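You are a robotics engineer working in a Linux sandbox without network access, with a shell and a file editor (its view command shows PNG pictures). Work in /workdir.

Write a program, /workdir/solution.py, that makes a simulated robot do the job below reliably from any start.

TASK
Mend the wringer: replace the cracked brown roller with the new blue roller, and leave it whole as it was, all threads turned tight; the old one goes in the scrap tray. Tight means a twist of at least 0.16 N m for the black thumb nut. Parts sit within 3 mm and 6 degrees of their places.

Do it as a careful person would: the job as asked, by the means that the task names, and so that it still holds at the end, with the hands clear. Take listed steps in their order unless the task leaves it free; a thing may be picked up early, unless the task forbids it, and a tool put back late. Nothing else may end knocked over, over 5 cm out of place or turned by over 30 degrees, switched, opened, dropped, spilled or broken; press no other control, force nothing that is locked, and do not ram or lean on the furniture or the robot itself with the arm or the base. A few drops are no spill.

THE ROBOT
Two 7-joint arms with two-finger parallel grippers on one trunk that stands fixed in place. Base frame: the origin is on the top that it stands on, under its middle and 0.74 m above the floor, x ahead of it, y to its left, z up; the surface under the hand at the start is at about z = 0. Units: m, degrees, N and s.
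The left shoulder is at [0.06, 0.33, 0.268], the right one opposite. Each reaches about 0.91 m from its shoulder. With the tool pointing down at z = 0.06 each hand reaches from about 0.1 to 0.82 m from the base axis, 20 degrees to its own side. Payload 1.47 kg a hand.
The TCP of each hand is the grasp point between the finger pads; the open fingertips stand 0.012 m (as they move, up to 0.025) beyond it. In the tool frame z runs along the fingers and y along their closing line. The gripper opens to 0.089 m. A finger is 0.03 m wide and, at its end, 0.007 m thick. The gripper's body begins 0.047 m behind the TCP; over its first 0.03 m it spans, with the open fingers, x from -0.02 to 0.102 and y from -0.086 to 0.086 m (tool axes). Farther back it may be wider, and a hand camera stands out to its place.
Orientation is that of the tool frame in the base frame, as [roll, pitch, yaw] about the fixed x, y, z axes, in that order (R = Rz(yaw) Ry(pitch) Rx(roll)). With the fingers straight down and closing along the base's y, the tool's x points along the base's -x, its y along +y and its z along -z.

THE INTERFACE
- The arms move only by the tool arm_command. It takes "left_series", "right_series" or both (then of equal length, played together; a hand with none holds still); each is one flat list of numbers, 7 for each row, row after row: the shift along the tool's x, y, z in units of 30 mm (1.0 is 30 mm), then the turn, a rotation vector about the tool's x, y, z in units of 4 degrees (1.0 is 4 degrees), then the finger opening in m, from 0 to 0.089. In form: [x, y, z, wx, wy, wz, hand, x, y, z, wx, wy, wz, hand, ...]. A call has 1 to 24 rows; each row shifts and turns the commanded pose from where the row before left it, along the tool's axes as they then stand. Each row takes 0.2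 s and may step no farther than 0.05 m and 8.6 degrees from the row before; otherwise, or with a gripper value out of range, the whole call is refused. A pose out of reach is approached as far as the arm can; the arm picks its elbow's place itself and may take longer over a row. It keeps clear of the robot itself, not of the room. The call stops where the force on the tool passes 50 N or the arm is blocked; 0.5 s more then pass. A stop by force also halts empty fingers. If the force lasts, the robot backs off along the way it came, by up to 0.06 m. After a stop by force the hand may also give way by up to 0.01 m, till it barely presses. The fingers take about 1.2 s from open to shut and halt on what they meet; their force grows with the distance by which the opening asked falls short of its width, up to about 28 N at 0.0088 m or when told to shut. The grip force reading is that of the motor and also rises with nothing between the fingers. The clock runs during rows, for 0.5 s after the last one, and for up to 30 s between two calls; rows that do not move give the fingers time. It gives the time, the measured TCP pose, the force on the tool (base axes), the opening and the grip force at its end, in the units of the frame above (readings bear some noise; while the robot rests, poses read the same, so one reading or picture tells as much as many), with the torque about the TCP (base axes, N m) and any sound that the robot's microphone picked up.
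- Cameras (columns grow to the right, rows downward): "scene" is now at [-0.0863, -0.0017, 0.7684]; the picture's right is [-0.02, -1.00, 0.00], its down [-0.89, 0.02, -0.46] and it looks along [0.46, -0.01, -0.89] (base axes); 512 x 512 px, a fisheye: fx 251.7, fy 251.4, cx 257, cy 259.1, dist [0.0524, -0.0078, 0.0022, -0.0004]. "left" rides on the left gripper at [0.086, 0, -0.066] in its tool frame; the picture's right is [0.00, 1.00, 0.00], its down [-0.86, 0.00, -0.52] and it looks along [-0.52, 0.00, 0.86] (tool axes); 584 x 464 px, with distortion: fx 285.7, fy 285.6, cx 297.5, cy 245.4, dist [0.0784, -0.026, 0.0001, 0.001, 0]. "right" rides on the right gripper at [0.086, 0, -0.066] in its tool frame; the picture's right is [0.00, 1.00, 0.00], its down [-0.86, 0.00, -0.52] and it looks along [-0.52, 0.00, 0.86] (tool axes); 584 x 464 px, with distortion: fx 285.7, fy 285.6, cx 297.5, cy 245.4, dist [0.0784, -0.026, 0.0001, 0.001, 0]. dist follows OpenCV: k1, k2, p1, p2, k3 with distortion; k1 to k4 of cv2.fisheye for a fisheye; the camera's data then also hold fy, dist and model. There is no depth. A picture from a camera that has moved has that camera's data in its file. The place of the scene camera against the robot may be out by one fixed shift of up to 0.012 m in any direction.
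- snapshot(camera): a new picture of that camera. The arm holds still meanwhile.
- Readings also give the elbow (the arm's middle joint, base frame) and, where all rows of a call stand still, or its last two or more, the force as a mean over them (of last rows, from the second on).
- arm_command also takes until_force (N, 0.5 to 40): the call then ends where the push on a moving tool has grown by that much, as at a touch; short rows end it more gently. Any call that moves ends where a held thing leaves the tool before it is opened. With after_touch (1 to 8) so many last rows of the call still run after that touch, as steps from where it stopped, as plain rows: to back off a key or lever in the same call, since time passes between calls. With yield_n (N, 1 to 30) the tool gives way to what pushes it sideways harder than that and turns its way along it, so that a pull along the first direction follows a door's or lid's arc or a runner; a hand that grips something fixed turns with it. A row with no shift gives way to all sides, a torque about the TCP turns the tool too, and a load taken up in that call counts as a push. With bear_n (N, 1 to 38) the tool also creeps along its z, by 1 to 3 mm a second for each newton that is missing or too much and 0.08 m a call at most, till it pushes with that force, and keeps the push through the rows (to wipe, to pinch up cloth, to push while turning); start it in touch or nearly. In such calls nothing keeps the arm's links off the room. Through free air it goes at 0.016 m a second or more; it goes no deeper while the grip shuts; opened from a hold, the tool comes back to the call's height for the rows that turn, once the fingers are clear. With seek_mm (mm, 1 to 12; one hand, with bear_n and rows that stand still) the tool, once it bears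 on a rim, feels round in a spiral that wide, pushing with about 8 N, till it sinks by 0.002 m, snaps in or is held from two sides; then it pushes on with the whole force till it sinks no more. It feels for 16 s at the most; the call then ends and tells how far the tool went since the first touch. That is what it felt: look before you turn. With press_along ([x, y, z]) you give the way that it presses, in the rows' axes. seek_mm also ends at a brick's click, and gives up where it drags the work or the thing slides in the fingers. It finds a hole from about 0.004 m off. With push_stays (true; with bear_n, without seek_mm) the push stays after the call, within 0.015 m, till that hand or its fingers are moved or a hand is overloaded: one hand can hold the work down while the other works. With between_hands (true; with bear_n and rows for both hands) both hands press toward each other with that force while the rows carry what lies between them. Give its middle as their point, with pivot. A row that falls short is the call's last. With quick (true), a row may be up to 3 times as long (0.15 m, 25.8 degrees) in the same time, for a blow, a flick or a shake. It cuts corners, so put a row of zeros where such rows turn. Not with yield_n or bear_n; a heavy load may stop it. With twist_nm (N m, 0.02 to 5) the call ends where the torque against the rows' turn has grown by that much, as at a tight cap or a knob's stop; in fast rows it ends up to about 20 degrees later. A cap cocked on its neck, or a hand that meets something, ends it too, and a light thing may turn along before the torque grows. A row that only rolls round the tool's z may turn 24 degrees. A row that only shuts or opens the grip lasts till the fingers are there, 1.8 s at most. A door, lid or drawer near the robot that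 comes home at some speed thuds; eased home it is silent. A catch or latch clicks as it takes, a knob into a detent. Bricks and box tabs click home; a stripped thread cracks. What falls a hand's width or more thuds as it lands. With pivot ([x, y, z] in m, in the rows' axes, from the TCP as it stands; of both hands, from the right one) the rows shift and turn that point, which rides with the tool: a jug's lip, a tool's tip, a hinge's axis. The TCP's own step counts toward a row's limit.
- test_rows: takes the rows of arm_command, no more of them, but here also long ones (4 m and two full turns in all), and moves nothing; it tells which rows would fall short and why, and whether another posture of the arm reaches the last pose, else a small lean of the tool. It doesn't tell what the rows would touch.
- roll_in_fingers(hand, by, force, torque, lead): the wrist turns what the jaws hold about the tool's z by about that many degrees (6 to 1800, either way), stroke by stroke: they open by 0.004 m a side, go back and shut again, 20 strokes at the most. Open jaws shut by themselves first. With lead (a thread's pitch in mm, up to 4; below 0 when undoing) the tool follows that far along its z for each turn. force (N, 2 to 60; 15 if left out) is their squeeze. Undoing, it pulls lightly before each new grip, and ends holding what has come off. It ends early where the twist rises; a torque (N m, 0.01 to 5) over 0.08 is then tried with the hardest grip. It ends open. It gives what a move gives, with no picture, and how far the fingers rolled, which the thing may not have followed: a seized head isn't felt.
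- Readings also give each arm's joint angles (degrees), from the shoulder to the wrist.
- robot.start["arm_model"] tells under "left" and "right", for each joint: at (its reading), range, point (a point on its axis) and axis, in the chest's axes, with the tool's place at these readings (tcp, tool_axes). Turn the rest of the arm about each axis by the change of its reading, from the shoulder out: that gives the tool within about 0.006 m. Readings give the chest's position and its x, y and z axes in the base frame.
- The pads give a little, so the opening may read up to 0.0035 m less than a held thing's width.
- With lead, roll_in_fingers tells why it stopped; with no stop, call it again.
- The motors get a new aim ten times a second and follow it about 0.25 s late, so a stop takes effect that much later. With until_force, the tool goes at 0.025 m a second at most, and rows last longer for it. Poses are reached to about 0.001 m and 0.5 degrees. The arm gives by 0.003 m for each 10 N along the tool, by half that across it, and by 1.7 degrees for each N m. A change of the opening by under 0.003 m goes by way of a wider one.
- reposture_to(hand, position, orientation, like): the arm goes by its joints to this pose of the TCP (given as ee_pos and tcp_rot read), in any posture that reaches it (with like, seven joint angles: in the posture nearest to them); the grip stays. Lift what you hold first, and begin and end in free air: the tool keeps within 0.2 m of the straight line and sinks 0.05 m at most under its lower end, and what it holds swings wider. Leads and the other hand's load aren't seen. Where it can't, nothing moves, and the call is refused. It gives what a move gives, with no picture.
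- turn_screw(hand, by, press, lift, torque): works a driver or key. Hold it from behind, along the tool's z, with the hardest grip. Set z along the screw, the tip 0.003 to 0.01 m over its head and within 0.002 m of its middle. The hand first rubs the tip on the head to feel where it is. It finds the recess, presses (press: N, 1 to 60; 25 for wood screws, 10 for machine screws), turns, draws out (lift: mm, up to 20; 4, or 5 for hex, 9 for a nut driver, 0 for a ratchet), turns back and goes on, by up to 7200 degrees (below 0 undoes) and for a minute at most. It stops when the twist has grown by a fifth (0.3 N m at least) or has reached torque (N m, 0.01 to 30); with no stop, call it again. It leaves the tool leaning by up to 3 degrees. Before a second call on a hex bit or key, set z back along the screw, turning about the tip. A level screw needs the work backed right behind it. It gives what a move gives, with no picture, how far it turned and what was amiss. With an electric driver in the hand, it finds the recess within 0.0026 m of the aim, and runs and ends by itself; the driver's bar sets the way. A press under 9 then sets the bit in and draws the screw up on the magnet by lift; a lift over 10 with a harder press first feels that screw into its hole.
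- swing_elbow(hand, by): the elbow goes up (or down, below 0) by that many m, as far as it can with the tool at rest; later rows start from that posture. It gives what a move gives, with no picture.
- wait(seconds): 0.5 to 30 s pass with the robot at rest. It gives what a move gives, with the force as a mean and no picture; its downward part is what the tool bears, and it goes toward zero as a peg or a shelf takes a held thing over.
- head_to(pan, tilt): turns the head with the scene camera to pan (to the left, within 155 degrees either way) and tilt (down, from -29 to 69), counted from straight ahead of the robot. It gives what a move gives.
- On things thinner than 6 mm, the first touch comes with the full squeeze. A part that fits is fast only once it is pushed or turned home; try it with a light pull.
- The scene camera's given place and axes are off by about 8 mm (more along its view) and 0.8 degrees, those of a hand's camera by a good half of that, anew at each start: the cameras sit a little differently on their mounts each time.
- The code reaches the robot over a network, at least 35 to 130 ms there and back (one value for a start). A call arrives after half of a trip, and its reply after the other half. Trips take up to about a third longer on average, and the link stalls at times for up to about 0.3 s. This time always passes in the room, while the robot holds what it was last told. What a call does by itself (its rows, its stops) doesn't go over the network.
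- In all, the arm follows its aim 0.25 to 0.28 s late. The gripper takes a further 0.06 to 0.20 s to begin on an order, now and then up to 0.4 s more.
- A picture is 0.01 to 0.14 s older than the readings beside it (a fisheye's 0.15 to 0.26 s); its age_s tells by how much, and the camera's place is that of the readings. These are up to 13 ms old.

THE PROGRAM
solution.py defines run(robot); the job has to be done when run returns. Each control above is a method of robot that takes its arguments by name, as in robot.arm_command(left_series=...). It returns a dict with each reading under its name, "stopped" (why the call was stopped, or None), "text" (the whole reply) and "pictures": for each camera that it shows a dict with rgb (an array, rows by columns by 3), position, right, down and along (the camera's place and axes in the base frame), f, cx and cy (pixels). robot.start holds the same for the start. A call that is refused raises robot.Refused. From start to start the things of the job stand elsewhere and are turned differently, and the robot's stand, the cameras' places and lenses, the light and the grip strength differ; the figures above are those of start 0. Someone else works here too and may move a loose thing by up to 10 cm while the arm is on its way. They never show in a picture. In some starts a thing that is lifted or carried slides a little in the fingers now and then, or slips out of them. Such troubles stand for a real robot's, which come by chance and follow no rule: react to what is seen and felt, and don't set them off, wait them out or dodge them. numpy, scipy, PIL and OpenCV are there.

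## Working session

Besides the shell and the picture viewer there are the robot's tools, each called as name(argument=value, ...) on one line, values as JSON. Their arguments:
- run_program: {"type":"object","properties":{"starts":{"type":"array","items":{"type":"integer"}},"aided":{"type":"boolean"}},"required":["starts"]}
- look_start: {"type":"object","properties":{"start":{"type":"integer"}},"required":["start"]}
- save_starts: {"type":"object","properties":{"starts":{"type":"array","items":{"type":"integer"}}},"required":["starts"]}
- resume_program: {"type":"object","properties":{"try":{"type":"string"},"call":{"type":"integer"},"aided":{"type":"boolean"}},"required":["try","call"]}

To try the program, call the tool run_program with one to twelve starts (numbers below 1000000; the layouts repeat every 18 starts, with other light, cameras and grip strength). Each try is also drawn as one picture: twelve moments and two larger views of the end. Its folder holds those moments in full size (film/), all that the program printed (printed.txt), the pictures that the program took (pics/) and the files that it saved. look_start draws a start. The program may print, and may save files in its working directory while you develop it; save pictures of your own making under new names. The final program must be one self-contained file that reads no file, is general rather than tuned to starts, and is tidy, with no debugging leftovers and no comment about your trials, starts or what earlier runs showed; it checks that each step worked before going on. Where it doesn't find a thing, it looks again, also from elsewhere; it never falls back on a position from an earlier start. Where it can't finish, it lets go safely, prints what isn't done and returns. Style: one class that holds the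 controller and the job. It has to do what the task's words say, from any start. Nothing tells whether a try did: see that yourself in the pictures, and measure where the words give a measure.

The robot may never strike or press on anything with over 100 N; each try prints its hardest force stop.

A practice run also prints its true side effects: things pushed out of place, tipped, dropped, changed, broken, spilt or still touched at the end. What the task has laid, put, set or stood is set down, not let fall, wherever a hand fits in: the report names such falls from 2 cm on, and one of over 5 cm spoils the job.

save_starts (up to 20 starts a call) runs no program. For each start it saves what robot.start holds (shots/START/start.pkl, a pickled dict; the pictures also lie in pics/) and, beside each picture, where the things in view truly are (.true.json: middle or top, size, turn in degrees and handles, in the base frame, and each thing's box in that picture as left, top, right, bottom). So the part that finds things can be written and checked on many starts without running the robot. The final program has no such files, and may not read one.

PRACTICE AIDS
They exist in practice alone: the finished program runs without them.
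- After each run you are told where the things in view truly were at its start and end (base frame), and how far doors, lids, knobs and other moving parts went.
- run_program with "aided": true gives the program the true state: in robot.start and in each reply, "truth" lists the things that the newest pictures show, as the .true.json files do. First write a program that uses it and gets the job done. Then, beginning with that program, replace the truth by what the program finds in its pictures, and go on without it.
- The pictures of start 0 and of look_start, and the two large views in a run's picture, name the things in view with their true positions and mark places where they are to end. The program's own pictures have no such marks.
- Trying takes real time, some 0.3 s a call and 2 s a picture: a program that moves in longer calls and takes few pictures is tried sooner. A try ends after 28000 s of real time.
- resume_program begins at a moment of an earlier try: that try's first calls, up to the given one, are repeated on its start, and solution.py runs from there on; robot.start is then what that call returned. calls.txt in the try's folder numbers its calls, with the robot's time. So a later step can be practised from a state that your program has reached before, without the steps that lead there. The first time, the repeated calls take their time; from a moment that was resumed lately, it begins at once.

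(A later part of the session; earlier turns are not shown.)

```bash
cd /workdir && cat dev/p3.py dev/p4.py
```

```text
    # ---- vision

    def look(self, camera):
        picture = self.robot.snapshot(camera=camera)['pictures'][camera]
        stated = np.eye(4)
        stated[:3] = np.transpose([picture[key] for key in ('right', 'down', 'along', 'position')])
        view = dict(picture, camera=camera, stated=self.correction @ stated, tones=tones(picture['rgb']), fingers=[])
        if camera in HANDS:
            view['fingers'] = [placed(self.tool(camera), solid) for solid in finger_solids(self.width(camera))]
        return view

    def eye(self, view):
        return view['stated'] @ self.mount[view['camera']]

    def unhidden(self, view, solids=()):
        """Mask of the pixels that neither the fingers nor the given solids cover."""
        covered = np.zeros(view['rgb'].shape[:2], np.uint8)
        for solid in [*view['fingers'], *solids]:
            between = np.concatenate([solid, (solid[:, None] + solid[::3]).reshape(-1, 3) / 2])
            fill_hull(covered, project(view, self.eye(view), between), 1)
        margin = 3 if view['camera'] in self.calibrated else 16
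        return cv2.dilate(covered, np.ones((2 * margin + 1,) * 2, np.uint8)) == 0

    def votes(self, views, colour, points, hiding=()):
        """For a grid of points: how many views show the colour there, and how many show the place."""
        shown, seen = 0.0, 0.0
        for view in views:
            pixels, clear = project(view, self.eye(view), points), self.unhidden(view, hiding)
            shown = shown + look_up(colour_mask(view['tones'], colour) & clear, pixels)
            seen = seen + look_up(clear, pixels)
        return shown, seen

    def match(self, views, name, centre, reach, cell=0.004, avoid=()):
        """The best level placement of a thing's pattern within `reach` of `centre`, and its score."""
        def share(colour, z):
            shown, seen = self.votes(views, colour, places + [0, 0, z], others)
            return np.minimum(shown / np.maximum(0.7 * seen, 1.0), 1.0).astype(np.float32)

        pattern = self.part(name).pattern
        others = [placed(pose, solid) for other, pose in self.poses.items() for solid in self.part(other).solids
                  if other not in (name, 'wringer', 'tray') and name != 'tray']
        half = int(max(np.linalg.norm(region[:, :2], axis=1).max() for _, region, _ in pattern) / cell) + 1
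        size = 2 * (int(reach / cell) + half) + 1
        places = grid(np.subtract(centre[:2], cell * (size // 2)), cell, (size, size), 0.0)
        layers = [share(colour, region[0, 2]) for colour, region, _ in pattern]
        in_the_open = 0.3 + cv2.blur(share('table', 0.0), (2 * half + 1,) * 2) if is_small(name) else 1.0
        allowed = np.linalg.norm(places[..., :2] - centre[:2], axis=2) <= reach
        allowed &= look_up(self.table, (places[..., :2] - MAP_CORNER) / MAP_CELL) > 0.5
        for point in avoid:
            allowed &= np.linalg.norm(places[..., :2] - point[:2], axis=2) > 0.025
        best, best_score = None, -np.inf
        for yaw in (0,) if is_small(name) else range(0, 180, 3):
            score = np.where(allowed, 0.0, -9.0)
            for layer, (_, region, weight) in zip(layers, pattern):
                kernel = np.zeros((2 * half + 1,) * 2, np.float32)
                fill_hull(kernel, placed(turn('z', yaw), region)[:, :2] / cell + half, 1)
                score += in_the_open * cv2.filter2D(layer, -1, kernel * (weight / kernel.sum()))
            if score.max() > best_score:
                best_score = score.max()
                best = shift(*places.reshape(-1, 3)[score.argmax()]) @ turn('z', yaw)
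        return best, best_score

    def outline(self, view, solids, pose):
        """Points on the solids' silhouette (in their own frame) with its outward normals in the picture."""
        eye, points, normals, hulls = self.eye(view), [], [], []
        flats = []
        for solid in solids:
            seen = placed(inv(eye) @ pose, solid)
            flats.append((seen[:, :2] / np.maximum(seen[:, 2:], 0.004)).astype(np.float32))
            hulls.append(cv2.convexHull(flats[-1], returnPoints=False)[:, 0])
        for index, (solid, hull) in enumerate(zip(solids, hulls)):
            others = [flats[j][hulls[j]] for j in range(len(solids)) if j != index]
            for a, b in zip(solid[hull], solid[np.roll(hull, -1)]):
                count = int(np.clip(np.linalg.norm(b - a) / 0.002, 1, 30))
                for point in a + np.outer((np.arange(count) + 0.5) / count, b - a):
                    seen = placed(inv(eye) @ pose, point)
                    flat = tuple(seen[:2] / max(seen[2], 0.004))
                    if all(cv2.pointPolygonTest(other, flat, False) < 0 for other in others):
                        points.append(point)
                        normals.append(point + 0.01 * (b - a))
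        points, ahead = np.array(points), np.array(normals)
        along = project(view, eye, placed(pose, ahead)) - project(view, eye, placed(pose, points))
        return points, along[:, ::-1] * [1, -1] / np.linalg.norm(along, axis=1)[:, None]

    def edges(self, view, part, pose, reach):
        """Outline points, their normals, the pixels of the edges found across them, and weights."""
        points, normals = self.outline(view, part.outlined, pose)
        pixels = project(view, self.eye(view), placed(pose, points))
        steps = np.arange(-reach - 2.0, reach + 2.1, 0.5)
        lines = pixels[:, None] + steps[:, None] * normals[:, None]
        profile = look_up(view['tones'] @ np.float32(part.mix), lines)
        clear = look_up(self.unhidden(view, [placed(pose, solid) for solid in part.hiding]), lines) > 0.99
        fall = (profile[:, :-8] + profile[:, 2:-6] - profile[:, 6:-2] - profile[:, 8:]) / 2
        fall = np.where(clear[:, :-8] & clear[:, 8:], np.maximum(fall, 0), 0)
        steps = steps[4:-4]
        peak = np.argmax(fall * (1 - 0.4 * np.abs(steps) / reach), axis=1)
        near = fall ** 4 * (np.abs(steps - steps[peak, None]) <= 2) + 1e-12
        found = pixels + normals * ((near @ steps) / near.sum(1))[:, None]
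        weights = np.clip(fall.max(1) / 0.3, 0, 1) ** 2
        usable = clear[:, len(clear[0]) // 2 - 4] & clear[:, len(clear[0]) // 2 + 4]
        return points[usable], normals[usable], found[usable], weights[usable]

    def fit(self, views, part, pose, slack=None, reaches=(12, 8, 5, 3, 3), mount_slack=None):
        """Fits a thing's outline to the edges in the views.

        `slack` tells how far the pose may shift (m) and turn (degrees) about its own axes, by default
        on its level; with `mount_slack` the camera's mount is fitted along. Returns the pose and the
        share of the outline that lies on an edge."""
        def changed(frame, change):
            return frame @ shift(*change[:3]) @ spin(np.radians(change[3:6]))

        camera, slack = views[0]['camera'], slack or (0.01, 0.01, 0, 0, 0, 8 * bool(part.period))
        scales = np.r_[slack, np.zeros(6) if mount_slack is None else mount_slack, 1.0]
        free, state = np.flatnonzero(scales), np.zeros(13)
        start, mount, support = pose, self.mount[camera], 0.0
        for reach in reaches:
            found = [self.edges(view, part, pose, reach) for view in views]
            weights = np.concatenate([edges[3] for edges in found])
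            if len(weights) < 8:
                return pose, 0.0

            def misfit(values):
                change = values * scales
                thing, fixing = changed(start, change[:6]), changed(mount, change[6:12])
                return np.nan_to_num(np.concatenate([
                    np.sum((project(view, view['stated'] @ fixing, placed(thing, points)) - pixels) * normals, 1)
                    for view, (points, normals, pixels, _) in zip(views, found)]) + change[12])

            residuals = misfit(state)
            slopes = np.transpose([(misfit(state + 0.01 * np.eye(13)[i]) - residuals) / 0.01 for i in free])
            step = np.zeros(len(free))
            for spread in np.geomspace(reach, 0.25 * reach, 6):
                trust = 0.3 * weights / (1 + ((residuals + slopes @ step) / spread) ** 2) ** 2
                step = -np.linalg.solve(slopes.T @ (trust[:, None] * slopes) + np.eye(len(free)),
                                        slopes.T @ (trust * residuals) + state[free])
            state[free] += step
            pose = changed(start, (state * scales)[:6])
            self.mount[camera] = changed(mount, (state * scales)[6:12])
            support = np.mean(weights * (np.abs(misfit(state) - state[12] / 2) < 1.5))
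        return pose, support

    def silhouette(self, view, solids, pose):
        image = np.zeros(view['rgb'].shape[:2], np.uint8)
        for solid in solids:
            fill_hull(image, project(view, self.eye(view), placed(pose, solid)), 1)
        return image

    def agreement(self, views, solids, colour, pose):
        """How well the solids' silhouette and a colour cover each other in the views, from 0 to 1."""
        both, either = 0, 1
        for view in views:
            drawn = self.silhouette(view, solids, pose)
            blobs = cv2.connectedComponents(np.uint8(colour_mask(view['tones'], colour)))[1]
            shown = np.isin(blobs, blobs[drawn > 0]) & (blobs > 0)
            counted = cv2.dilate(drawn, np.ones((41, 41), np.uint8)) & self.unhidden(view)
            both, either = both + np.sum(drawn & shown & counted), either + np.sum((drawn | shown) & counted)
        return both / either

    def steel_share(self, views, part, pose):
        """How much of the place of a bearing's spring shows steel."""
        places = [self.silhouette(view, part.hiding, pose) & self.unhidden(view) for view in views]
        steel = sum(np.sum(place & colour_mask(view['tones'], 'steel')) for place, view in zip(places, views))
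        return steel / (np.sum(places) + 1)

    def brass_shift(self, view, pose):
        """By how many pixels the ends of a bearing between the fingers are off from where they should be."""
        drawn = self.silhouette(view, BLOCK, pose)
        shown = colour_mask(view['tones'], 'brass') & cv2.dilate(drawn, np.ones((51, 1), np.uint8))
        expected, found = (np.flatnonzero(mask.sum(1) > 2) for mask in (drawn, shown))
        return np.abs(found[[0, -1]] - expected[[0, -1]]).mean() if len(found) else np.inf

    # ---- the room

    def pillars(self):
        return np.array([*map(self.shoulder, HANDS), (0.0, 0.0)])

    def pillar_distance(self, points):
        return np.linalg.norm(points[..., None, :2] - self.pillars(), axis=-1).min(-1)

    def pillar_gap(self, points):
        """Clearance of points from the robot's columns, which carry wider parts above."""
        return (self.pillar_distance(points) - np.where(points[:, 2] > 0.17, 0.1, 0.06)).min()

    def chart(self, views):
        """Maps the heights of what stays: bare table, low things, the tall white leaflet and what lies beyond."""
        floor = grid(MAP_CORNER, MAP_CELL, MAP_SHAPE, 0.0)
        bare = self.votes(views, 'table', floor)[0] > 0.5
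        _, labels, sizes, _ = cv2.connectedComponentsWithStats(cv2.erode(np.uint8(bare), np.ones((7, 7), np.uint8)))
        top = cv2.convexHull(cv2.findNonZero(np.uint8(labels == 1 + sizes[1:, cv2.CC_STAT_AREA].argmax())))
        top = fill_hull(np.zeros(MAP_SHAPE, np.uint8), top[:, 0], 1) > 0
        ground = np.where(bare & top, 0, LOW).astype(np.float32)
        unknown = ~bare & (self.footprints(self.poses, 0.03) == 0) & (self.pillar_distance(floor) > 0.13)
        unknown = cv2.morphologyEx(np.uint8(unknown), cv2.MORPH_OPEN, np.ones((9, 9), np.uint8)) > 0
        for z in np.arange(0.07, 0.26, 0.03):
            white, table = (self.votes(views, colour, floor + [0, 0, z])[0] for colour in ('white', 'table'))
            ground[(white > 1.5) & (table < 0.5) & unknown & top] = TALL
        ground = np.where(unknown, cv2.dilate(ground, np.ones((9, 45), np.uint8), anchor=(40, 4)), ground)
        ground[~top & (self.pillar_distance(floor) > 0.5)] = WALL
        ground[self.footprints(self.poses, 0.015) > 0] = 0
        self.ground = cv2.morphologyEx(ground, cv2.MORPH_OPEN, np.ones((3, 3), np.uint8))
        self.table = top & (self.ground <= LOW)

    def footprints(self, names, margin, ground=None):
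        heights = np.zeros(MAP_SHAPE, np.float32) if ground is None else ground
        for name in names:
            for solid in self.part(name).solids:
                points = placed(self.poses[name], solid)
                layer = fill_hull(np.zeros_like(heights), (points[:, :2] - MAP_CORNER) / MAP_CELL, points[:, 2].max())
                heights = np.maximum(heights, layer)
        size = 2 * round(margin / MAP_CELL) + 1
        return cv2.dilate(heights, cv2.getStructuringElement(cv2.MORPH_ELLIPSE, (size, size)))

    def heights(self, margin, without=()):
        return self.footprints([name for name in self.poses if name not in without], margin, self.ground)

    def headroom(self, heights, points):
        cells = np.round((points[:, :2] - MAP_CORNER) / MAP_CELL).astype(int)
        columns, rows = np.clip(cells, 0, np.subtract(MAP_SHAPE[::-1], 1)).T
        return (points[:, 2] - heights[rows, columns]).min()

    def on_table(self, pose, margin=0.0):
        """Whether a place is clear of the wringer and the tray."""
        return self.headroom(self.footprints(('wringer', 'tray'), margin), at_height(pose, 0.0)[None, :3, 3]) == 0

    def set_ground(self, place, height):
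        """Corrects the low part of the map round a place."""
        near = np.linalg.norm(grid(MAP_CORNER - place[:2], MAP_CELL, MAP_SHAPE, 0.0), axis=2) < 0.05
        self.ground[near & (self.ground <= LOW)] = height

    def parking(self, name, home=None):
        """Free places on the table for a part as (cost, pose), those handiest to `home` first."""
        home, part = self.poses[name] if home is None else home, self.part(name)
        floor = grid(MAP_CORNER, MAP_CELL, MAP_SHAPE, 0.0)
        room = cv2.distanceTransform(np.uint8(self.heights(0.0, [] if part.loose else [name]) == 0), cv2.DIST_L2, 5) * MAP_CELL
        room = np.minimum(room, self.pillar_distance(floor) - 0.11)
        places = floor[::4, ::4]
        radius = np.linalg.norm(places[..., :2] - self.shoulder(self.hands[0]), axis=2)
        costs = np.linalg.norm(places[..., :2] - home[:2, 3], axis=2) * 4 + np.maximum(abs(radius - 0.42) - 0.12, 0) * 15
        costs += np.maximum(0.32 - np.linalg.norm(places[..., :2] - self.shoulder(self.hands[1]), axis=2), 0) * 15
        length = 0.0 if is_small(name) else np.ptp(np.concatenate(part.solids)[:, 0])
        roomy, spots = 0.14 if part.loose else 0.075, []
        for swing in range(-180, 180, 30) if part.period else (0,):
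            level = turn('z', bearing_of(home[:3, 0]) + swing)
            spine = placed(level, [[x, 0, 0] for x in np.linspace(-length / 2, length / 2, 9)])
            clear = np.min([look_up(room, ((places + point)[..., :2] - MAP_CORNER) / MAP_CELL) for point in spine], 0)
            total = np.where(clear > 0.05, costs + abs(swing) / 240 + np.maximum(roomy - clear, 0) * 20, np.inf)
            while total.min() < 6:
                place = places.reshape(-1, 3)[total.argmin()]
                spots.append((total.min(), shift(*place) @ level))
                total[np.linalg.norm(places - place, axis=2) < 0.035] = np.inf
        return sorted(spots, key=first)[:400]

    # ---- planning

    def route(self, hand, start, end, load=None, without=()):
        """Tool poses from start to end that pass round the shoulder and low over all things, or None.

        `load` holds the points of a carried part in the tool's frame."""
        def polar(pose):
            azimuth, heading = self.azimuth(hand, pose[:3, 3]), self.heading(hand, pose)
            tilt = turn_vector(inv(downward(azimuth + heading)) @ pose)
            return np.array([azimuth, np.linalg.norm(pose[:2, 3] - self.shoulder(hand)), heading, *tilt])

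        def misses_pillars(path):
            gaps = [self.pillar_gap(placed(pose, load)) for pose in (start, end, *path)]
            return min(gaps) > min(0.015, *gaps[:2]) - 0.004

        heights, points = self.heights(0.02, without), gripper_points(self.opening[hand])
        points = points if load is None else np.concatenate([points, load])
        origin, goal = polar(start), polar(end)
        span = np.abs(goal - origin)
        count = int(max(span[0] / 3, span[1] / 0.02, (span[0] + span[2]) / 7, span[3:].max() / 0.1)) + 3
        best, best_cost = None, np.inf
        for bulge, timing in itertools.product((0.0, -0.05, 0.05, 0.1, 0.2), (1.0, 0.5, 2.0)):
            level = []
            for share in np.linspace(0, 1, count + int(abs(bulge) / 0.01)):
                azimuth, radius, heading, *tilt = origin + (goal - origin) * share ** np.array([1, 1, timing, 1, 1, 1])
                radius += bulge * np.sin(np.pi * share)
                level.append(shift(*self.shoulder(hand)) @ turn('z', azimuth) @ shift(radius) @ downward(heading) @ spin(tilt))
            needed = np.array([0.018 - self.headroom(heights, placed(pose, points)) for pose in level])
            needed[[0, -1]] = np.maximum(needed[[0, -1]], [start[2, 3], end[2, 3]])
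            needed[1:-1] = maximum_filter1d(needed[1:-1], 3)
            needed = np.minimum(np.maximum.accumulate(needed), np.maximum.accumulate(needed[::-1])[::-1])
            path = [shift(z=z) @ pose for z, pose in zip(needed, level)]
            cost = needed.max() + 0.3 * needed.mean() + 0.3 * abs(bulge) + 0.01 * (timing != 1)
            if cost < best_cost and (load is None or misses_pillars(path)):
                best, best_cost = path, cost
        return best

    def ways_out(self, hand, name, tool, load, seated):
        """Ways for the tool to lead a part clear of its place: upward, and out of the wringer then sideways."""
        up = shift(z=ENTRY[kind_of(name)] + 0.015 if seated else 0.02) @ tool
        ways = [[up]]
        if seated and kind_of(name) in ('bearing', 'roller'):
            heights, gripper = self.heights(0.01, [name]), gripper_points(self.part(name).opening)
            for side in (0.095, -0.095):
                steps = [shift(*self.poses['wringer'][:3, 1] * side * share) @ up for share in np.linspace(0.4, 1, 7)]
                room = min(self.headroom(heights, placed(step, np.concatenate([gripper, load]))) for step in steps)
                if room > 0.002 and self.pillar_gap(placed(steps[-1], load)) > 0.015 and self.solve(hand, steps[-1]) is not None:
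                    ways.append([up, steps[-1]])
        return ways

    def haul(self, hand, name, pick, put, grasp):
        """Tool poses that carry a part, held at `grasp` in the tool's frame, to just above `put`; or None."""
        load, paths = placed(grasp, lattice(self.part(name).solids)), []
        for out, back in itertools.product(self.ways_out(hand, name, pick, load, name in self.seated),
                                           self.ways_out(hand, name, put, load, in_wringer(put @ grasp))):
            path = self.route(hand, out[-1], back[-1], load, [name])
            if path:
                paths.append([*out, *path, *back[::-1]])
        return min(paths, key=effort, default=None)

    def strain(self, hand, pose, opening, maps):
        """How awkward a tool pose is; infinite where it is out of reach or the hand would touch something.

        `maps` are height maps with growing margins."""
        points = placed(pose, gripper_points(opening))
        tight = [self.headroom(heights, points) < 0.001 for heights in maps]
        joints = None if tight[0] else self.solve(hand, pose)
        if joints is None:
            return np.inf
        limits = self.arms[hand]['range']
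        spare = np.minimum(joints - limits[:, 0], limits[:, 1] - joints)
        missed = sum(np.allclose(pose, miss, atol=[0.3, 0.3, 0.3, 0.01]) for miss in self.misses)
        posture = np.sum(np.maximum(1 - spare / 20, 0) ** 2) + abs(joints[6]) / 600 + abs(joints[4]) / 150
        return 0.7 * sum(tight) ** 2 + missed + posture

    def reachable(self, hand, poses):
        rows = self.rows(hand, poses, 4.0, 180.0)
        try:
            reply = self.robot.test_rows(**{hand + '_series': np.ravel(rows).tolist()})
        except self.robot.Refused:
            return False
        return 'every row is in reach' in reply['text']

    def options(self, hand, name, targets):
        """Ways to take a part and set it down, as (cost, tool pose there, tool pose at the target, target)."""
        def rated(pose, tools):
            around = [self.ground] if kind_of(name) == 'bearing' and in_wringer(pose) else maps
            tools = [(cost + self.strain(hand, pose @ tool, part.opening, around), pose @ tool) for cost, tool in tools]
            return sorted((tool for tool in tools if tool[0] < np.inf), key=first)[:3]

        part, found = self.part(name), []
        maps = [self.heights(margin, [name]) for margin in (0.0, 0.005, 0.01)]
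        for taking, setting in [(None, as_held(part, self.held[2]))] if self.held else holds(part):
            picks = [(0.0, self.tool(hand))] if self.held else rated(self.poses[name], taking)
            puts = ((cost, target, rated(target, setting)) for cost, target in targets if picks)
            for cost, target, tools in itertools.islice((put for put in puts if put[2]), 12):
                pairs = [(cost + a + b + abs(self.heading(hand, pick) - self.heading(hand, put)) / 500, pick, put)
                         for a, pick in picks for b, put in tools]
                found += [(total + 0.2 * rank, pick, put, target)
                          for rank, (total, pick, put) in enumerate(sorted(pairs, key=first))]
        return sorted(found, key=first)

    def plan(self, hand, name, targets):
        """The best option for which the robot confirms the whole way, or None. Short, low ways are preferred."""
        def thinned(path, count):
            return [path[i] for i in np.linspace(0, len(path) - 1, count).round().astype(int)]

        barred = set()
        options = (option for option in self.options(hand, name, targets) if option[1].tobytes() not in barred)
        for _ in range(8):
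            ways = []
            for cost, pick, put, target in itertools.islice(options, 20):
                path = self.haul(hand, name, pick, put, inv(pick) @ self.poses[name])
                if path:
                    ways.append((cost + effort(path), path, pick, put, target))
            for _, path, pick, put, target in (way for way in sorted(ways, key=first) if way[2].tobytes() not in barred):
                there = [] if self.held else thinned(self.route(hand, self.tool(hand), pick), 7) + [pick]
                if self.reachable(hand, [*there, *thinned(path, 14), put]):
                    return pick, put, target
                if there and not self.reachable(hand, there):
                    barred.add(pick.tobytes())
        return None

    # ---- moving about

    def rise(self, hand):
        here = self.tool(hand)
        for outward in (0.0, 0.1):
            away = turn('z', self.azimuth(hand, here[:3, 3]))[:3, 0] * outward
            self.move(hand, shift(*away) @ at_height(here, max(here[2, 3], 0.36)), step=0.045)
            if self.tool(hand)[2, 3] > 0.34:
                break

    def glide(self, hand, pose):
        """Takes an empty hand over all things to a pose; True if it strikes something on the way and gives up."""
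        struck = 'force' in (self.move(hand, *self.route(hand, self.tool(hand), pose), pose, step=0.04) or '')
        if struck:
            self.rise(hand)
        return struck

    def relocate(self, hand, pose):
        """Takes an empty hand up, over to above the pose by its joints, and down to it."""
        self.rise(hand)
        if self.swing(hand, at_height(pose, max(pose[2, 3], 0.36))):
            self.move(hand, pose, step=0.04)
        else:
            self.swing(hand, self.around_shoulder(hand, self.azimuth(hand, pose[:3, 3]), 0.35, 0.38, 0))
            self.glide(hand, pose)

    def travel(self, hand, pose):
        """Takes an empty hand to a pose that is open from above, with the arm in its usual posture."""
        usual = self.solve(hand, self.tool(hand))
        if usual is not None and np.abs(usual - self.joints(hand)).max() < 25 and self.glide(hand, pose):
            return False
        if gap(self.tool(hand), pose)[0] > 0.006 or gap(self.tool(hand), pose)[1] > 2:
            self.relocate(hand, pose)
        return gap(self.tool(hand), pose)[0] < 0.006

    def stow(self, hand):
        if gap(self.tool(hand), self.lookout(hand))[0] > 0.02:
            self.relocate(hand, self.lookout(hand))

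    def vantage(self, hand, point, height, heading=0.0, lean=0.0):
        """A free pose for the open hand over a point."""
        radius = np.clip(np.linalg.norm(point[:2] - self.shoulder(hand)), 0.2 if heading else 0.27, 0.55)
        pose = self.around_shoulder(hand, self.azimuth(hand, point), radius, 0.0, 0)
        pose = pose @ turn('z', -heading) @ turn('y', min(max(radius - 0.27, 0) * 150, lean))
        needed = 0.03 - self.headroom(self.heights(0.02), placed(pose, gripper_points(OPEN)))
        return shift(z=max(needed, point[2] + height)) @ pose

    def hover(self, hand, point, height):
        """Puts the other hand away and brings this one, open, over a point."""
        self.stow(HANDS[1 - HANDS.index(hand)])
        self.opening[hand] = OPEN
        self.travel(hand, self.vantage(hand, point, height))

    def round_about(self, pose, height, lean=0.0):
        """Pictures of a place from three sides."""
        hand, views = self.nearest_hand(pose), []
        self.hover(hand, pose[:3, 3], height)
        for heading in (-120, 120, 0):
            self.glide(hand, self.vantage(hand, pose[:3, 3], height, heading, lean))
            views.append(self.look(hand))
        return views

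    def nearest_hand(self, pose):
        near = np.linalg.norm(pose[:2, 3] - self.shoulder(self.hands[0])) < 0.6
        return self.hands[0] if near else min(HANDS, key=lambda hand: np.linalg.norm(pose[:2, 3] - self.shoulder(hand)))
```

```bash
cd /workdir && cat dev/p5.py | head -420
```

```text
    # ---- finding things

    def survey(self, farther=0.0):
        """Pictures of the whole table from both hands and from the head."""
        views = []
        for hand in HANDS:
            self.stow(hand)
            self.grip(hand, OPEN)
        for hand in HANDS:
            for outward, radius in ((-10, 0.33), (-50, 0.33), (95, 0.25), (40, 0.28)):
                if self.swing(hand, self.lookout(hand, outward, radius + farther)):
                    views.append(self.look(hand))
            self.stow(hand)
        self.state = self.robot.head_to(pan=0, tilt=60)
        return views + [self.look('scene')]

    def find_things(self):
        views = self.survey()
        for name in ('wringer', 'tray', 'new roller'):
            pose, score = self.match(views, name, TABLE_MIDDLE, 0.85, 0.006)
            note('found', name, fmt(pose), round(score, 2))
            if score < 0.4:
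                views = self.survey(0.08) + views
                pose, score = self.match(views, name, TABLE_MIDDLE, 0.85, 0.006)
            if score < 0.3:
                raise RuntimeError(f'the {name} is not to be seen')
            self.poses[name] = pose
        views = [view for view in views if view['camera'] in HANDS]
        ends = [self.poses['wringer'] @ turn('z', yaw) for yaw in (0, 180)]
        self.poses['wringer'] = max(ends, key=lambda frame: self.handle_score(views, frame))
        self.chart(views)
        self.fill_wringer()
        middle = (self.poses['wringer'] + self.poses['new roller'])[:2, 3] / 2
        self.hands = sorted(HANDS, key=lambda hand: np.linalg.norm(middle - self.shoulder(hand)))

    def handle_score(self, views, frame):
        """How well the views agree on a wooden crank handle at the frame's far end."""
        points = placed(frame, grid((0.19, -0.06), 0.004, (31, 9), 0.128))
        (wood, seen), (table, _) = self.votes(views, 'wood', points), self.votes(views, 'table', points)
        return ((wood - table).mean(1) / np.maximum(seen.mean(1), 2)).max()

    def fill_wringer(self):
        self.seated = set(SEATS) - {'new roller', 'near spring', 'far spring'}
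        self.poses.update({name: self.poses['wringer'] @ SEATS[name] for name in self.seated})

    def seat(self, name):
        """Where a part comes to rest when it is put in; for a nut that is the tip of its rod."""
        return self.poses['wringer'] @ SEATS[name] @ shift(z=THREAD * (kind_of(name) == 'nut'))

    def circle(self, hand, pose, distance):
        """Pictures of a nut on its rod from round about."""
        def aim(heading, lean):
            return shift(*pose[:3, 3]) @ shift(z=0.0135) @ downward(azimuth + heading, lean) @ shift(z=-distance)

        views, azimuth = [], self.azimuth(hand, pose[:3, 3])
        self.travel(hand, aim(0, 0))
        for heading, lean in ((-135, 0), (-45, 25), (45, 0), (135, 25)):
            self.move(hand, aim(heading, lean))
            views.append(self.look(hand))
        return views

    def measure_wringer(self):
        """Measures the two nuts' places, and with them how the working hand's camera sits."""
        hand, rods = self.hands[0], {}
        for name in ('far nut', 'near nut'):
            pose, views = self.poses[name], []
            for distance in (0.05,) if self.calibrated else (0.13, 0.05):
                views += self.circle(hand, pose, distance)
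                reaches = (20, 16, 10, 5, 3, 3) if distance > 0.1 else (10, 5, 3, 3)
                pose, support = self.fit(views, MODELS['nut'], pose, (0.01, 0.01, 0.001, 0, 0, 0), reaches,
                                         None if self.calibrated else (0.004,) * 3 + (0.4,) * 3)
                note('rod', name, fmt(pose), round(support, 2))
            if support < 0.6:
                raise RuntimeError(f'the {name} is not to be seen on the wringer')
            self.calibrated.add(hand)
            rods[name] = pose[:2, 3]
        span = rods['far nut'] - rods['near nut']
        if abs(np.linalg.norm(span) - 2 * ROD_SPAN) > 0.004:
            raise RuntimeError('the nuts are not where the wringer has its rods')
        self.poses['wringer'] = shift(*(rods['near nut'] + span / 2)) @ turn('z', bearing_of(span))
        note('wringer', fmt(self.poses['wringer']), np.linalg.norm(span))
        self.fill_wringer()

    def confirm(self, views, name, pose):
        """Whether the pictures show a thing at a pose."""
        seen, support = self.fit(views, self.part(name), pose)
        distance, degrees = gap(seen, pose)
        note('confirm', name, fmt(seen), round(support, 2), round(1000 * distance, 1), round(degrees, 1))
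        return support > 0.4 and distance < (0.006 if views[0]['camera'] in self.calibrated else 0.014) and degrees < 7

    def recognise(self, views, name, place):
        """Whether the thing lies at a place; if so, its pose and its way of resting are noted."""
        last, fits = bearing_of(self.poses[name][:3, 0]), []
        levels = (0.0,) if name == 'tray' or self.on_table(place, 0.015) else (0.0, 0.004, 0.01)
        for kind in [kind for kind in MODELS if kind_of(kind) == kind_of(name)] if is_small(name) else [name]:
            part = MODELS[kind]
            yaws = np.arange(0, part.period or 1, 30) if is_small(name) else [wrap(2 * (bearing_of(place[:3, 0]) - last)) / 2]
            for yaw, level in itertools.product(yaws, levels):
                pose, support = self.fit(views, part, shift(*place[:2, 3], level) @ turn('z', last + yaw))
                cover = max(self.agreement(views, part.outlined + more, part.colour, pose) for more in ([], part.hiding))
                fits.append((support + cover - 5 * level, support, cover, kind, pose))
        score, support, _, kind, pose = max(fits, key=first)
        note('recognise', name, fmt(place), [(fit[3], fmt(fit[4]), round(fit[1], 2), round(fit[2], 2)) for fit in [max(fits, key=first)] + sorted([f for f in fits if f[3] != kind], key=first)[-1:]])
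        if support < 0.3 or score < 1.1:
            return False
        self.poses[name], self.models[name] = pose, MODELS[kind]
        self.set_ground(pose[:3, 3], pose[2, 3])
        return True

    def whereabouts(self, name):
        """Yields places where a loose thing may lie: its last one, then others near that, then all over the table."""
        last, views, tried = self.poses[name], [], []
        yield last
        for centre, reach, count in ((last, 0.2, 2), (self.poses['wringer'], 0.68, 4), (last, 0.35, 4)):
            views += self.survey() if reach > 0.5 else self.round_about(last, 0.25, 20)
            for _ in range(count):
                place, score = self.match(views, name, centre[:3, 3], reach, avoid=tried)
                note('search', name, reach, fmt(place), round(score, 2))
                if score > 0.2:
                    tried.append(place[:3, 3])
                    yield place

    def locate(self, name):
        """Finds a loose thing and measures its pose. Returns the pictures that show it."""
        for place in self.whereabouts(name):
            for reach in (0.11, 0.03):
                views, aim = self.round_about(place, self.part(name).overhead), place
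                place, score = self.match(views, name, aim[:3, 3], reach, 0.002 if is_small(name) else 0.004)
                note('match', name, fmt(place), round(score, 2))
                if score < 0.15 or gap(place, aim)[0] < 0.035:
                    break
            if score >= 0.15 and self.recognise(views, name, place):
                self.check_spring(views, name)
                return views
        raise RuntimeError(f'the {name} is not to be found')

    def check_spring(self, views, name):
        """Looks for a bearing's spring if the pictures show the bearing without it."""
        spring, pose = name.replace('bearing', 'spring'), self.poses[name]
        if spring not in self.poses:
            note('steel', name, round(self.steel_share(views, self.part(name), pose), 2))
        if spring not in self.poses and self.steel_share(views, self.part(name), pose) < 0.25:
            self.poses[spring] = at_height(pose, 0.0)
            self.locate(spring)

    # ---- handling parts

    def holding(self, hand):
        return self.width(hand) > self.opening[hand] + 0.006

    def squeeze(self, hand, name):
        part = self.part(name)
        self.grip(hand, 0.0 if part.loose else part.width - 0.014)
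        return self.holding(hand) and (part.loose or abs(self.width(hand) - part.width) < 0.004)

    def let_go(self, hand, name):
        self.grip(hand, self.part(name).opening)
        self.held = None
        self.move(hand, shift(z=HOVER) @ self.tool(hand), step=0.015)

    def choose(self, name, targets):
        """A hand and its plan for taking a part to one of the targets, or else to a handier place.

        The last value tells whether the plan ends at a target."""
        for final in (True, False):
            if not final and is_small(name) and name not in self.seated:
                self.models[name] = loosely(self.part(name))
            places = targets if final or not targets else self.parking(name, targets[0][1])
            for hand in self.hands if places else ():
                farthest = max(np.linalg.norm(pose[:2, 3] - self.shoulder(hand)) for pose in (self.poses[name], places[0][1]))
                if farthest < 0.8 and (hand in self.calibrated or not in_wringer(places[0][1])):
                    if np.linalg.norm((self.tool(hand) - self.poses[name])[:2, 3]) > 0.06 or self.tool(hand)[2, 3] > 0.4:
                        self.hover(hand, self.poses[name][:3, 3], 0.12)
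                    self.opening[hand] = self.part(name).opening
                    plan = self.plan(hand, name, places)
                    if plan:
                        return hand, plan, final
        raise RuntimeError(f'no hand can move the {name}')

    def close_in(self, hand, name, pick):
        """Brings the fingers round a part and grips it; False if it has gone or is badly held."""
        if self.travel(hand, shift(z=HOVER) @ pick):
            if name not in self.seated and not self.confirm([self.look(hand)], name, self.poses[name]):
                self.misses.append(pick)
                return False
            self.settle(hand, shift(z=HOVER) @ pick, 0.001)
            stopped = self.move(hand, shift(z=0.002) @ pick, step=0.005, until_force=6)
            if not stopped and self.settle(hand, pick) and self.squeeze(hand, name):
                self.held = hand, name, inv(self.tool(hand)) @ self.gripped(hand, name)
                return True
            note('missed', name, stopped, self.width(hand))
            self.let_go(hand, name)
        self.misses.append(pick)
        return False

    def gripped(self, hand, name):
        """Where a part lies once the fingers have centred and squared it."""
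        tool, part, pose = self.tool(hand), self.part(name), self.poses[name]
        across = tool[:3, 1]
        pose = shift(*across * (across @ (tool[:3, 3] - placed(pose, [0, 0, part.z])))) @ pose
        if part.period and not part.loose:
            pose = pose @ turn('z', (bearing_of(across) - bearing_of(pose[:3, 0]) + 45) % 90 - 45)
        return pose

    def carry(self, hand, name, put):
        """Lifts the held part and brings it over the tool pose `put`; False if that did not work out."""
        path = self.haul(hand, name, self.tool(hand), put, self.held[2])
        if not path:
            return False
        if name in self.seated and self.move(hand, path[0], step=0.005, until_force=20) and self.holding(hand):
            raise RuntimeError(f'the {name} sticks in the wringer')
        self.seated.discard(name)
        if self.holding(hand):
            self.move(hand, *path, step=0.025, angle=6)
        return self.holding(hand) and gap(self.tool(hand), path[-1])[0] < 0.008

    def set_down(self, hand, name, put, target):
        """Lowers the held part till it touches and lets go; False if it is lost or does not meet the table."""
        self.settle(hand, shift(z=0.02) @ put, 0.0015)
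        for _ in range(2):
            touched = self.move(hand, shift(z=-0.006) @ put, step=0.003, until_force=2.5)
            height = (self.tool(hand) - put)[2, 3]
            if height < 0.009:
                break
        note('set down', name, round(1000 * height, 1), bool(self.state['stopped']))
        if not self.holding(hand):
            return False
        if height > 0.009 or not touched:
            self.set_ground(target[:3, 3], LOW)
            return False
        self.poses[name] = shift(*(self.tool(hand) - put)[:2, 3]) @ target
        self.let_go(hand, name)
        return True

    def sag(self, hand, name):
        """How far the held part has slid down in the fingers."""
        pose = self.tool(hand) @ self.held[2]
        seen, support = self.fit([self.look(hand)], self.part(name), pose, (0, 0, 0.004, 0, 0, 0))
        note('sag', name, fmt(pose), fmt(seen), round(support, 2))
        return np.clip((pose - seen)[2, 3], -0.006, 0.006) if support > 0.4 else 0.0

    def lower(self, hand, aim, entry):
        """Lowers a held part toward the tool pose `aim`, in short steps as long as one end may catch and tilt it."""
        def tilting():
            return self.tool(hand)[:3, 1] @ self.state[hand + '_ft_torque']

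        free = tilting()
        for height in np.arange(entry + 0.006, entry / 2, -0.005):
            stopped = self.move(hand, self.steadied(hand, shift(z=height) @ aim), step=0.002, until_force=8)
            if stopped or abs(tilting() - free) > 0.3:
                note('caught', bool(stopped), round(tilting() - free, 2))
                return
        for force in (3, 8):
            self.move(hand, self.steadied(hand, shift(z=-0.007) @ aim), step=0.003, until_force=force)
            if (self.tool(hand) - aim)[2, 3] < 0.0015:
                return

    def askew(self, hand, name):
        """Whether a held bearing has slid too far in the fingers to go into its slot."""
        if kind_of(name) != 'bearing':
            return False
        pixels = self.brass_shift(self.look(hand), self.tool(hand) @ self.held[2])
        note('askew', name, pixels)
        return pixels > 7

    def fit_in(self, hand, name, put):
        """Lowers a held part onto its rods or into its slots, feeling round where it catches."""
        entry, fingers = ENTRY[kind_of(name)], turn('z', bearing_of(put[:3, 1]) - 90)
        if kind_of(name) == 'nut':
            put = shift(z=self.sag(hand, name)) @ put
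        for offset in SEARCH:
            aim = shift(*fingers[:3, :2] @ offset) @ put
            self.settle(hand, shift(z=entry + 0.012) @ aim, 0.0008)
            if not self.holding(hand) or self.askew(hand, name):
                return False
            self.lower(hand, aim, entry)
            height = (self.tool(hand) - put)[2, 3]
            note('fit in', name, np.round(offset, 4), round(1000 * height, 1), np.round(1000 * (self.tool(hand) - aim)[:2, 3], 1))
            if not self.holding(hand) or height < min(0.007, entry / 2):
                return self.holding(hand)
        return False

    def dropped(self, hand, name):
        """Notes that a part has left the fingers, and looks whether it lies in its seat or where else."""
        note('DROPPED', name, fmt(self.tool(hand)))
        pose, seat = self.tool(hand) @ self.held[2], self.seat(name)
        self.held, self.poses[name] = None, pose
        self.grip(hand, self.part(name).opening)
        self.move(hand, shift(z=HOVER) @ self.tool(hand))
        if np.linalg.norm((pose - seat)[:2, 3]) < 0.02 and in_wringer(pose):
            seat = min(self.seats_for(name), key=lambda option: gap(option[1], pose)[1])[1]
            if self.confirm(self.round_about(seat, self.part(name).overhead), name, seat):
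                self.poses[name] = seat
                self.seated.add(name)
                return
        below = shift(*pose[:2, 3]) @ turn('z', bearing_of(pose[:3, 0]))
        place, score = self.match(self.round_about(below, 0.25, 20), name, below[:3, 3], 0.2)
        self.poses[name] = shift(*(place - below)[:3, 3] * (score > 0.3)) @ below
        self.locate(name)

    def deliver(self, hand, name, put, target):
        """Takes the held part to its target; False if it ends up elsewhere."""
        if self.carry(hand, name, put):
            if not in_wringer(target) and self.set_down(hand, name, put, target):
                return True
            if in_wringer(target) and self.fit_in(hand, name, put):
                self.poses[name] = target
                self.seated.add(name)
                if kind_of(name) != 'nut':
                    self.let_go(hand, name)
                return True
        self.lay_aside(hand, name)
        return in_wringer(target) and name in self.seated

    def lay_aside(self, hand, name):
        """Parks the part that a hand holds, or looks for it if it has left the fingers."""
        for _ in range(4):
            if not self.holding(hand):
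                return self.dropped(hand, name)
            self.poses[name] = self.tool(hand) @ self.held[2]
            plan = self.plan(hand, name, self.parking(name))
            if not plan:
                self.move(hand, shift(z=0.03) @ self.tool(hand), step=0.005, until_force=10)
            elif self.carry(hand, name, plan[1]) and self.set_down(hand, name, *plan[1:]):
                return None
        return self.put_down(hand, name)

    def put_down(self, hand, name):
        """Lowers the held part straight down till something bears it, and lets go."""
        self.move(hand, at_height(self.tool(hand), 0.015), step=0.004, until_force=3)
        pose = self.tool(hand) @ self.held[2]
        self.poses[name] = shift(*pose[:2, 3]) @ turn('z', bearing_of(pose[:3, 0]))
        self.let_go(hand, name)

    def attempt(self, name, targets):
        """Takes a part to one of the (cost, pose) that `targets(name)` lists; False if it has not got there yet.

        A toppled part is only turned up, and one that lies awkwardly is only brought to a handier place."""
        if name not in self.seated:
            self.locate(name)
        toppled = self.part(name).turns_to
        hand, (pick, put, target), final = self.choose(name, self.parking(name) if toppled else targets(name))
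        goal = put @ inv(pick) @ self.poses[name]
        note('plan', name, hand, final, fmt(pick), np.round(pick[:3, 2], 2), fmt(put), np.round(put[:3, 2], 2))
        moved = self.close_in(hand, name, pick) and self.deliver(hand, name, goal @ inv(self.held[2]), target)
        return moved and final and not toppled

    def transfer(self, name, targets):
        if not any(self.attempt(name, targets) for _ in range(12)):
            raise RuntimeError(f'the {name} does not get to its place')

    def park(self, name):
        if not any(self.on_table(self.poses[name]) or self.attempt(name, self.parking) for _ in range(8)):
            raise RuntimeError(f'the {name} does not get out of the wringer')

    # ---- the nuts

    def on_rod(self, hand, name, rise, heading):
        """Tool pose for a nut that stands `rise` above the bar; the heading counts from the arm's azimuth."""
        place = placed(self.poses['wringer'], SEATS[name][:3, 3])
        return shift(*place) @ shift(z=NUT_GRIP + rise) @ downward(self.azimuth(hand, place) + heading)

    def roll_to(self, hand, heading, pitch=0.0, **options):
        now = self.heading(hand, self.tool(hand))
        count = int(abs(now - heading) / 23.9) + 1
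        step = (now - heading) / count
        return self.send(hand, [[0, 0, pitch * step / 360 / 0.03, 0, 0, step / 4, self.opening[hand]]] * count, **options)

    def comes_off(self, hand):
        start = self.tool(hand)
        if not self.move(hand, shift(z=0.007) @ start, step=0.002, until_force=4) or not self.holding(hand):
            return True
        self.move(hand, start)
        return False

    def grasp_nut(self, hand, name, rise, heading):
        """Takes a new grip on a nut that is on its rod."""
        aim = self.on_rod(hand, name, rise, heading)
        if gap(self.tool(hand), aim)[0] < 0.012:
            self.grip(hand, 0.042)
            self.roll_to(hand, heading)
        else:
            self.opening[hand] = MODELS['nut'].opening
            if (not self.travel(hand, self.on_rod(hand, name, rise + 0.03, 0)) or self.roll_to(hand, heading)
                    or self.move(hand, aim, step=0.005, until_force=8)):
                raise RuntimeError(f'the fingers do not get round the {name}')
        self.settle(hand, aim, 0.001)
        return self.squeeze(hand, name)

    def recentre(self, name, grips):
        """Corrects what the cameras tell by the tool poses at which the fingers were shut on a nut on its rod."""
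        rod = placed(self.poses['wringer'], SEATS[name][:3, 3])
        misses = [tool[:2, 1] @ (placed(tool, [0, 0, NUT_GRIP - MODELS['nut'].z]) - rod)[:2] for tool in grips]
        change = shift(*np.linalg.lstsq([tool[:2, 1] for tool in grips], misses, rcond=0.1)[0])
        self.correction = change @ self.correction
        self.poses = {thing: change @ pose for thing, pose in self.poses.items()}
        note('recentre', fmt(change), fmt(self.poses['wringer']))

    def unscrew(self, name):
        hand, grips = self.hands[0], []
        for stroke in range(20):
            rise = min(stroke * PITCH * STROKE / 360, THREAD)
            if not self.grasp_nut(hand, name, rise, -STROKE / 2):
                raise RuntimeError(f'the {name} is not between the fingers')
            start = self.tool(hand)
            self.roll_to(hand, STROKE / 2, PITCH)
            if rise < THREAD / 2:
                grips += [start, self.tool(hand)]
            elif self.comes_off(hand):
                self.recentre(name, grips)
                self.held = hand, name, inv(shift(z=NUT_GRIP) @ downward())
                self.seated.discard(name)
                self.lay_aside(hand, name)
                return self.park(name)
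        raise RuntimeError(f'the {name} does not come off')

    def run_down(self, hand, name):
        """Turns a nut from the tip of its rod down the thread; True if it meets the bar."""
        for stroke in range(14):
```

```bash
cd /workdir && sed -n 418,530p dev/p5.py; cat dev/mk.sh dev/hook.py dev/devrun.py dev/sub.py; ls runs
```

```text
    def run_down(self, hand, name):
        """Turns a nut from the tip of its rod down the thread; True if it meets the bar."""
        for stroke in range(14):
            rise = max(THREAD - stroke * PITCH * STROKE / 360, 0)
            if (stroke or not self.held) and not self.grasp_nut(hand, name, rise, STROKE / 2):
                break
            if self.roll_to(hand, -STROKE / 2, PITCH, twist_nm=0.12):
                return rise < THREAD / 2
        return False

    def tighten(self, hand):
        for _ in range(4):
            self.state = self.robot.roll_in_fingers(hand=hand, by=360, force=30, torque=TWIST, lead=1000 * PITCH)
            note('tight', self.state['stopped'], self.state.get('fingers rolled'))
            if 'rose to the torque' in (self.state['stopped'] or ''):
                return True
        return False

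    def screw_on(self, name):
        hand, home = self.hands[0], self.poses['wringer'] @ SEATS[name]
        for _ in range(4):
            self.transfer(name, self.seats_for)
            tight = self.run_down(hand, name) and self.tighten(hand)
            self.let_go(hand, name)
            pose, support = self.fit(self.circle(hand, home, 0.05), MODELS['nut'], home, (0.003, 0.003, 0.006, 0, 0, 0))
            note('nut at', tight, fmt(pose), support)
            self.poses[name] = pose
            if support < 0.5:
                self.seated.discard(name)
                self.poses[name] = at_height(home, 0.0)
            elif tight and gap(pose, home)[0] < 0.0025:
                return
            else:
                self.unscrew(name)
        raise RuntimeError(f'the {name} does not get tight')

    # ---- the job

    def seats_for(self, name):
        return [(0.0, self.seat(name)), (1.0, self.seat(name) @ turn('z', 180))]

    def in_tray(self, name):
        self.locate('tray')
        return [(0.0, self.poses['tray'] @ shift(z=0.004) @ turn('z', yaw)) for yaw in (0, 180)]

    def lies_in_tray(self, name):
        if name in self.seated:
            return False
        if not self.recognise(self.locate('tray'), name, self.poses[name]):
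            self.locate(name)
        ends = placed(inv(self.poses['tray']) @ self.poses[name], [[-0.118, 0, 0], [0.118, 0, 0]])
        note('in tray', np.round(ends, 3).tolist())
        return np.all(np.abs(ends[:, :2]) < [0.14, 0.05])

    def scrap(self, name):
        """Sees to it that a roller lies in the tray. One that falls into it is set down anew if a hand can get at it."""
        for _ in range(4):
            if self.lies_in_tray(name):
                return
            try:
                self.transfer(name, self.in_tray)
            except RuntimeError:
                if not self.lies_in_tray(name):
                    raise
        raise RuntimeError(f'the {name} does not stay in the tray')

    def put_in(self, name):
        """Puts a part in its seat and looks at it there; a bearing that has lost its spring gets it back."""
        self.transfer(name, self.seats_for)
        views = self.round_about(self.poses[name], self.part(name).overhead)
        self.confirm(views, name, self.poses[name])
        self.check_spring(views, name)
        spring = name.replace('bearing', 'spring')
        if spring in self.poses and spring not in self.seated:
            self.put_in(spring)

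    def withdraw(self):
        if self.held:
            hand, name, _ = self.held
            if name in self.seated or not self.holding(hand):
                self.let_go(hand, name)
            else:
                self.put_down(hand, name)
        for hand in HANDS:
            self.stow(hand)

    def mend(self):
        steps = [('take off', self.unscrew, ('far nut', 'near nut')),
                 ('lift out', self.park, ('bar', 'far bearing', 'near bearing')),
                 ('scrap', self.scrap, ('old roller',)),
                 ('put in', self.put_in, ('new roller', 'near bearing', 'far bearing', 'bar')),
                 ('screw on', self.screw_on, ('near nut', 'far nut')),
                 ('check', self.scrap, ('old roller',))]
        to_do = [(verb, action, name) for verb, action, names in steps for name in names]
        try:
            self.find_things()
            self.measure_wringer()
            while to_do:
                _, action, name = to_do[0]
                action(name)
                to_do.pop(0)
        except (RuntimeError, ValueError, self.robot.Refused) as trouble:
            note(__import__('traceback').format_exc())
            print(f'Stopped, as {trouble}. Not done:', ', '.join(f'{verb} the {name}' for verb, _, name in to_do))
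        self.withdraw()
cd /workdir; cat dev/p1.py dev/p1b.py dev/p2.py dev/p3.py dev/p4.py dev/p5.py dev/hook.py ${1:-dev/devrun.py} > solution.py; python3 -m py_compile solution.py


import pickle as _pickle, time as _time
_LOG = open('log.txt', 'w')
def log(*a):
    print(*a, file=_LOG, flush=True)
class _Spy:
    def __init__(s, robot):
        s._r = robot; s.start = robot.start; s.Refused = robot.Refused; s.n = 0; s.meta = []; s.truth = None; s.last = robot.start
        _pickle.dump(robot.start, open('start.pkl', 'wb'))
    def __getattr__(s, name):
        import sys
        def call(**kw):
            f = sys._getframe(1); who = []
            while f and len(who) < 4 and f.f_code.co_name != 'run':
                if f.f_code.co_name not in ('send', 'move', '<lambda>', '<genexpr>', '<listcomp>'): who.append(f.f_code.co_name)
                f = f.f_back
            try: r = getattr(s._r, name)(**kw)
            except s.Refused as e:
                log('REFUSED', name, who, str(e)[:200]); raise
            h = kw.get('hand') or kw.get('camera') or ('left' if 'left_series' in kw else 'right')
            if 'left_ee_pos' in r: s.last = r
            if name == 'snapshot':
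                s.n += 1; s.truth = r.get('truth')
                pic = dict(r['pictures'][h]); pic['png'] = cv2.imencode('.png', pic.pop('rgb'))[1]
                with open('snaps.pkl', 'ab') as out:
                    _pickle.dump(dict(n=s.n, who=who, camera=h, pic=pic, mem={k: getattr(getattr(s, '__dict__').get('w'), k, None) for k in ('mount', 'correction', 'poses', 'calibrated', 'seated', 'held', 'opening', 'hands', 'models', 'misses')}, ground=cv2.imencode('.png', np.uint8(np.round(s.w.ground * 500)))[1], state=dict({k: v for k, v in s.last.items() if k not in ('pictures', 'text', 'arm_model')}, truth=s.truth)), out)
                log('  snap', s.n, h, '<'.join(who))
                if s.truth and h != 'scene' and who[-1] != 'look' and who[1] not in ('survey', 'circle'):
                    p = np.array(s.last[h + '_ee_pos'])
                    near = sorted([t for t in s.truth if 'centre' in t and t['name'][:5] not in ('white', 'leafl')], key=lambda t: np.linalg.norm((t['centre'] - p)[:2]))[:2]
                    log('  true', [(t['name'][-7:], t['centre'], t['yaw'], t['tilt']) for t in near])
            elif name == 'test_rows':
                log('  test', '<'.join(who[:2]), r['text'][:150].replace('\n', ' '))
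            elif h in ('left', 'right'):
                log('%6.1f' % r['time'], h[0], '<'.join(who[:3]), r[h + '_ee_pos'], r[h + '_tcp_rot'], 'F', r[h + '_contact_force'], 'T', r[h + '_ft_torque'], 'w', r[h + '_grip_width'], r[h + '_finger_force'],
                    np.round(r[h + '_joint angles']).astype(int).tolist(), (r['stopped'] or '')[20:70], r.get('sound', ''))
            return r
        return call


def fmt(T): return np.round(T[:3, 3] * 1000, 1).tolist(), round(float(bearing_of(T[:3, 0])), 1)
def note(*a): log('#', *[str(x).replace('np.float32', '').replace('np.float64', '') for x in a])
def run(robot):
    import traceback
    robot = _Spy(robot); w = WringerRepair(robot); robot.w = w
    try:
        w.mend()
        print('done', w.state['time'])
    except Exception as e:
        log(traceback.format_exc()); print('FAILED', repr(e), w.state['time'])
    w.look('scene')
def sub(f, a, b, n=1):
    s = open('/workdir/dev/%s.py' % f).read()
    assert s.count(a) == n, (f, a, s.count(a))
    open('/workdir/dev/%s.py' % f, 'w').write(s.replace(a, b))
002_start3
003_start0
004_start0
005_start0
006_start1
006_start11
006_start2
006_start4
007_start3
008_start0
008_start13
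008_start18
008_start3
008_start31
008_start36
008_start49
008_start54
009_start19
009_start20
009_start22
009_start23
009_start25
009_start26
009_start27
009_start28
009_start29
009_start30
009_start32
009_start33
010_start19
010_start22
010_start23
010_start29
011_start18
011_start19
011_start20
011_start22
011_start25
011_start29
012_start100
012_start105
012_start116
012_start18
012_start19
012_start25
013_start19
014_start19
015_start19
016_start100
017_start100
017_start18
017_start19
017_start20
017_start22
017_start23
017_start25
017_start27
017_start29
017_start3
017_start30
017_start32
```

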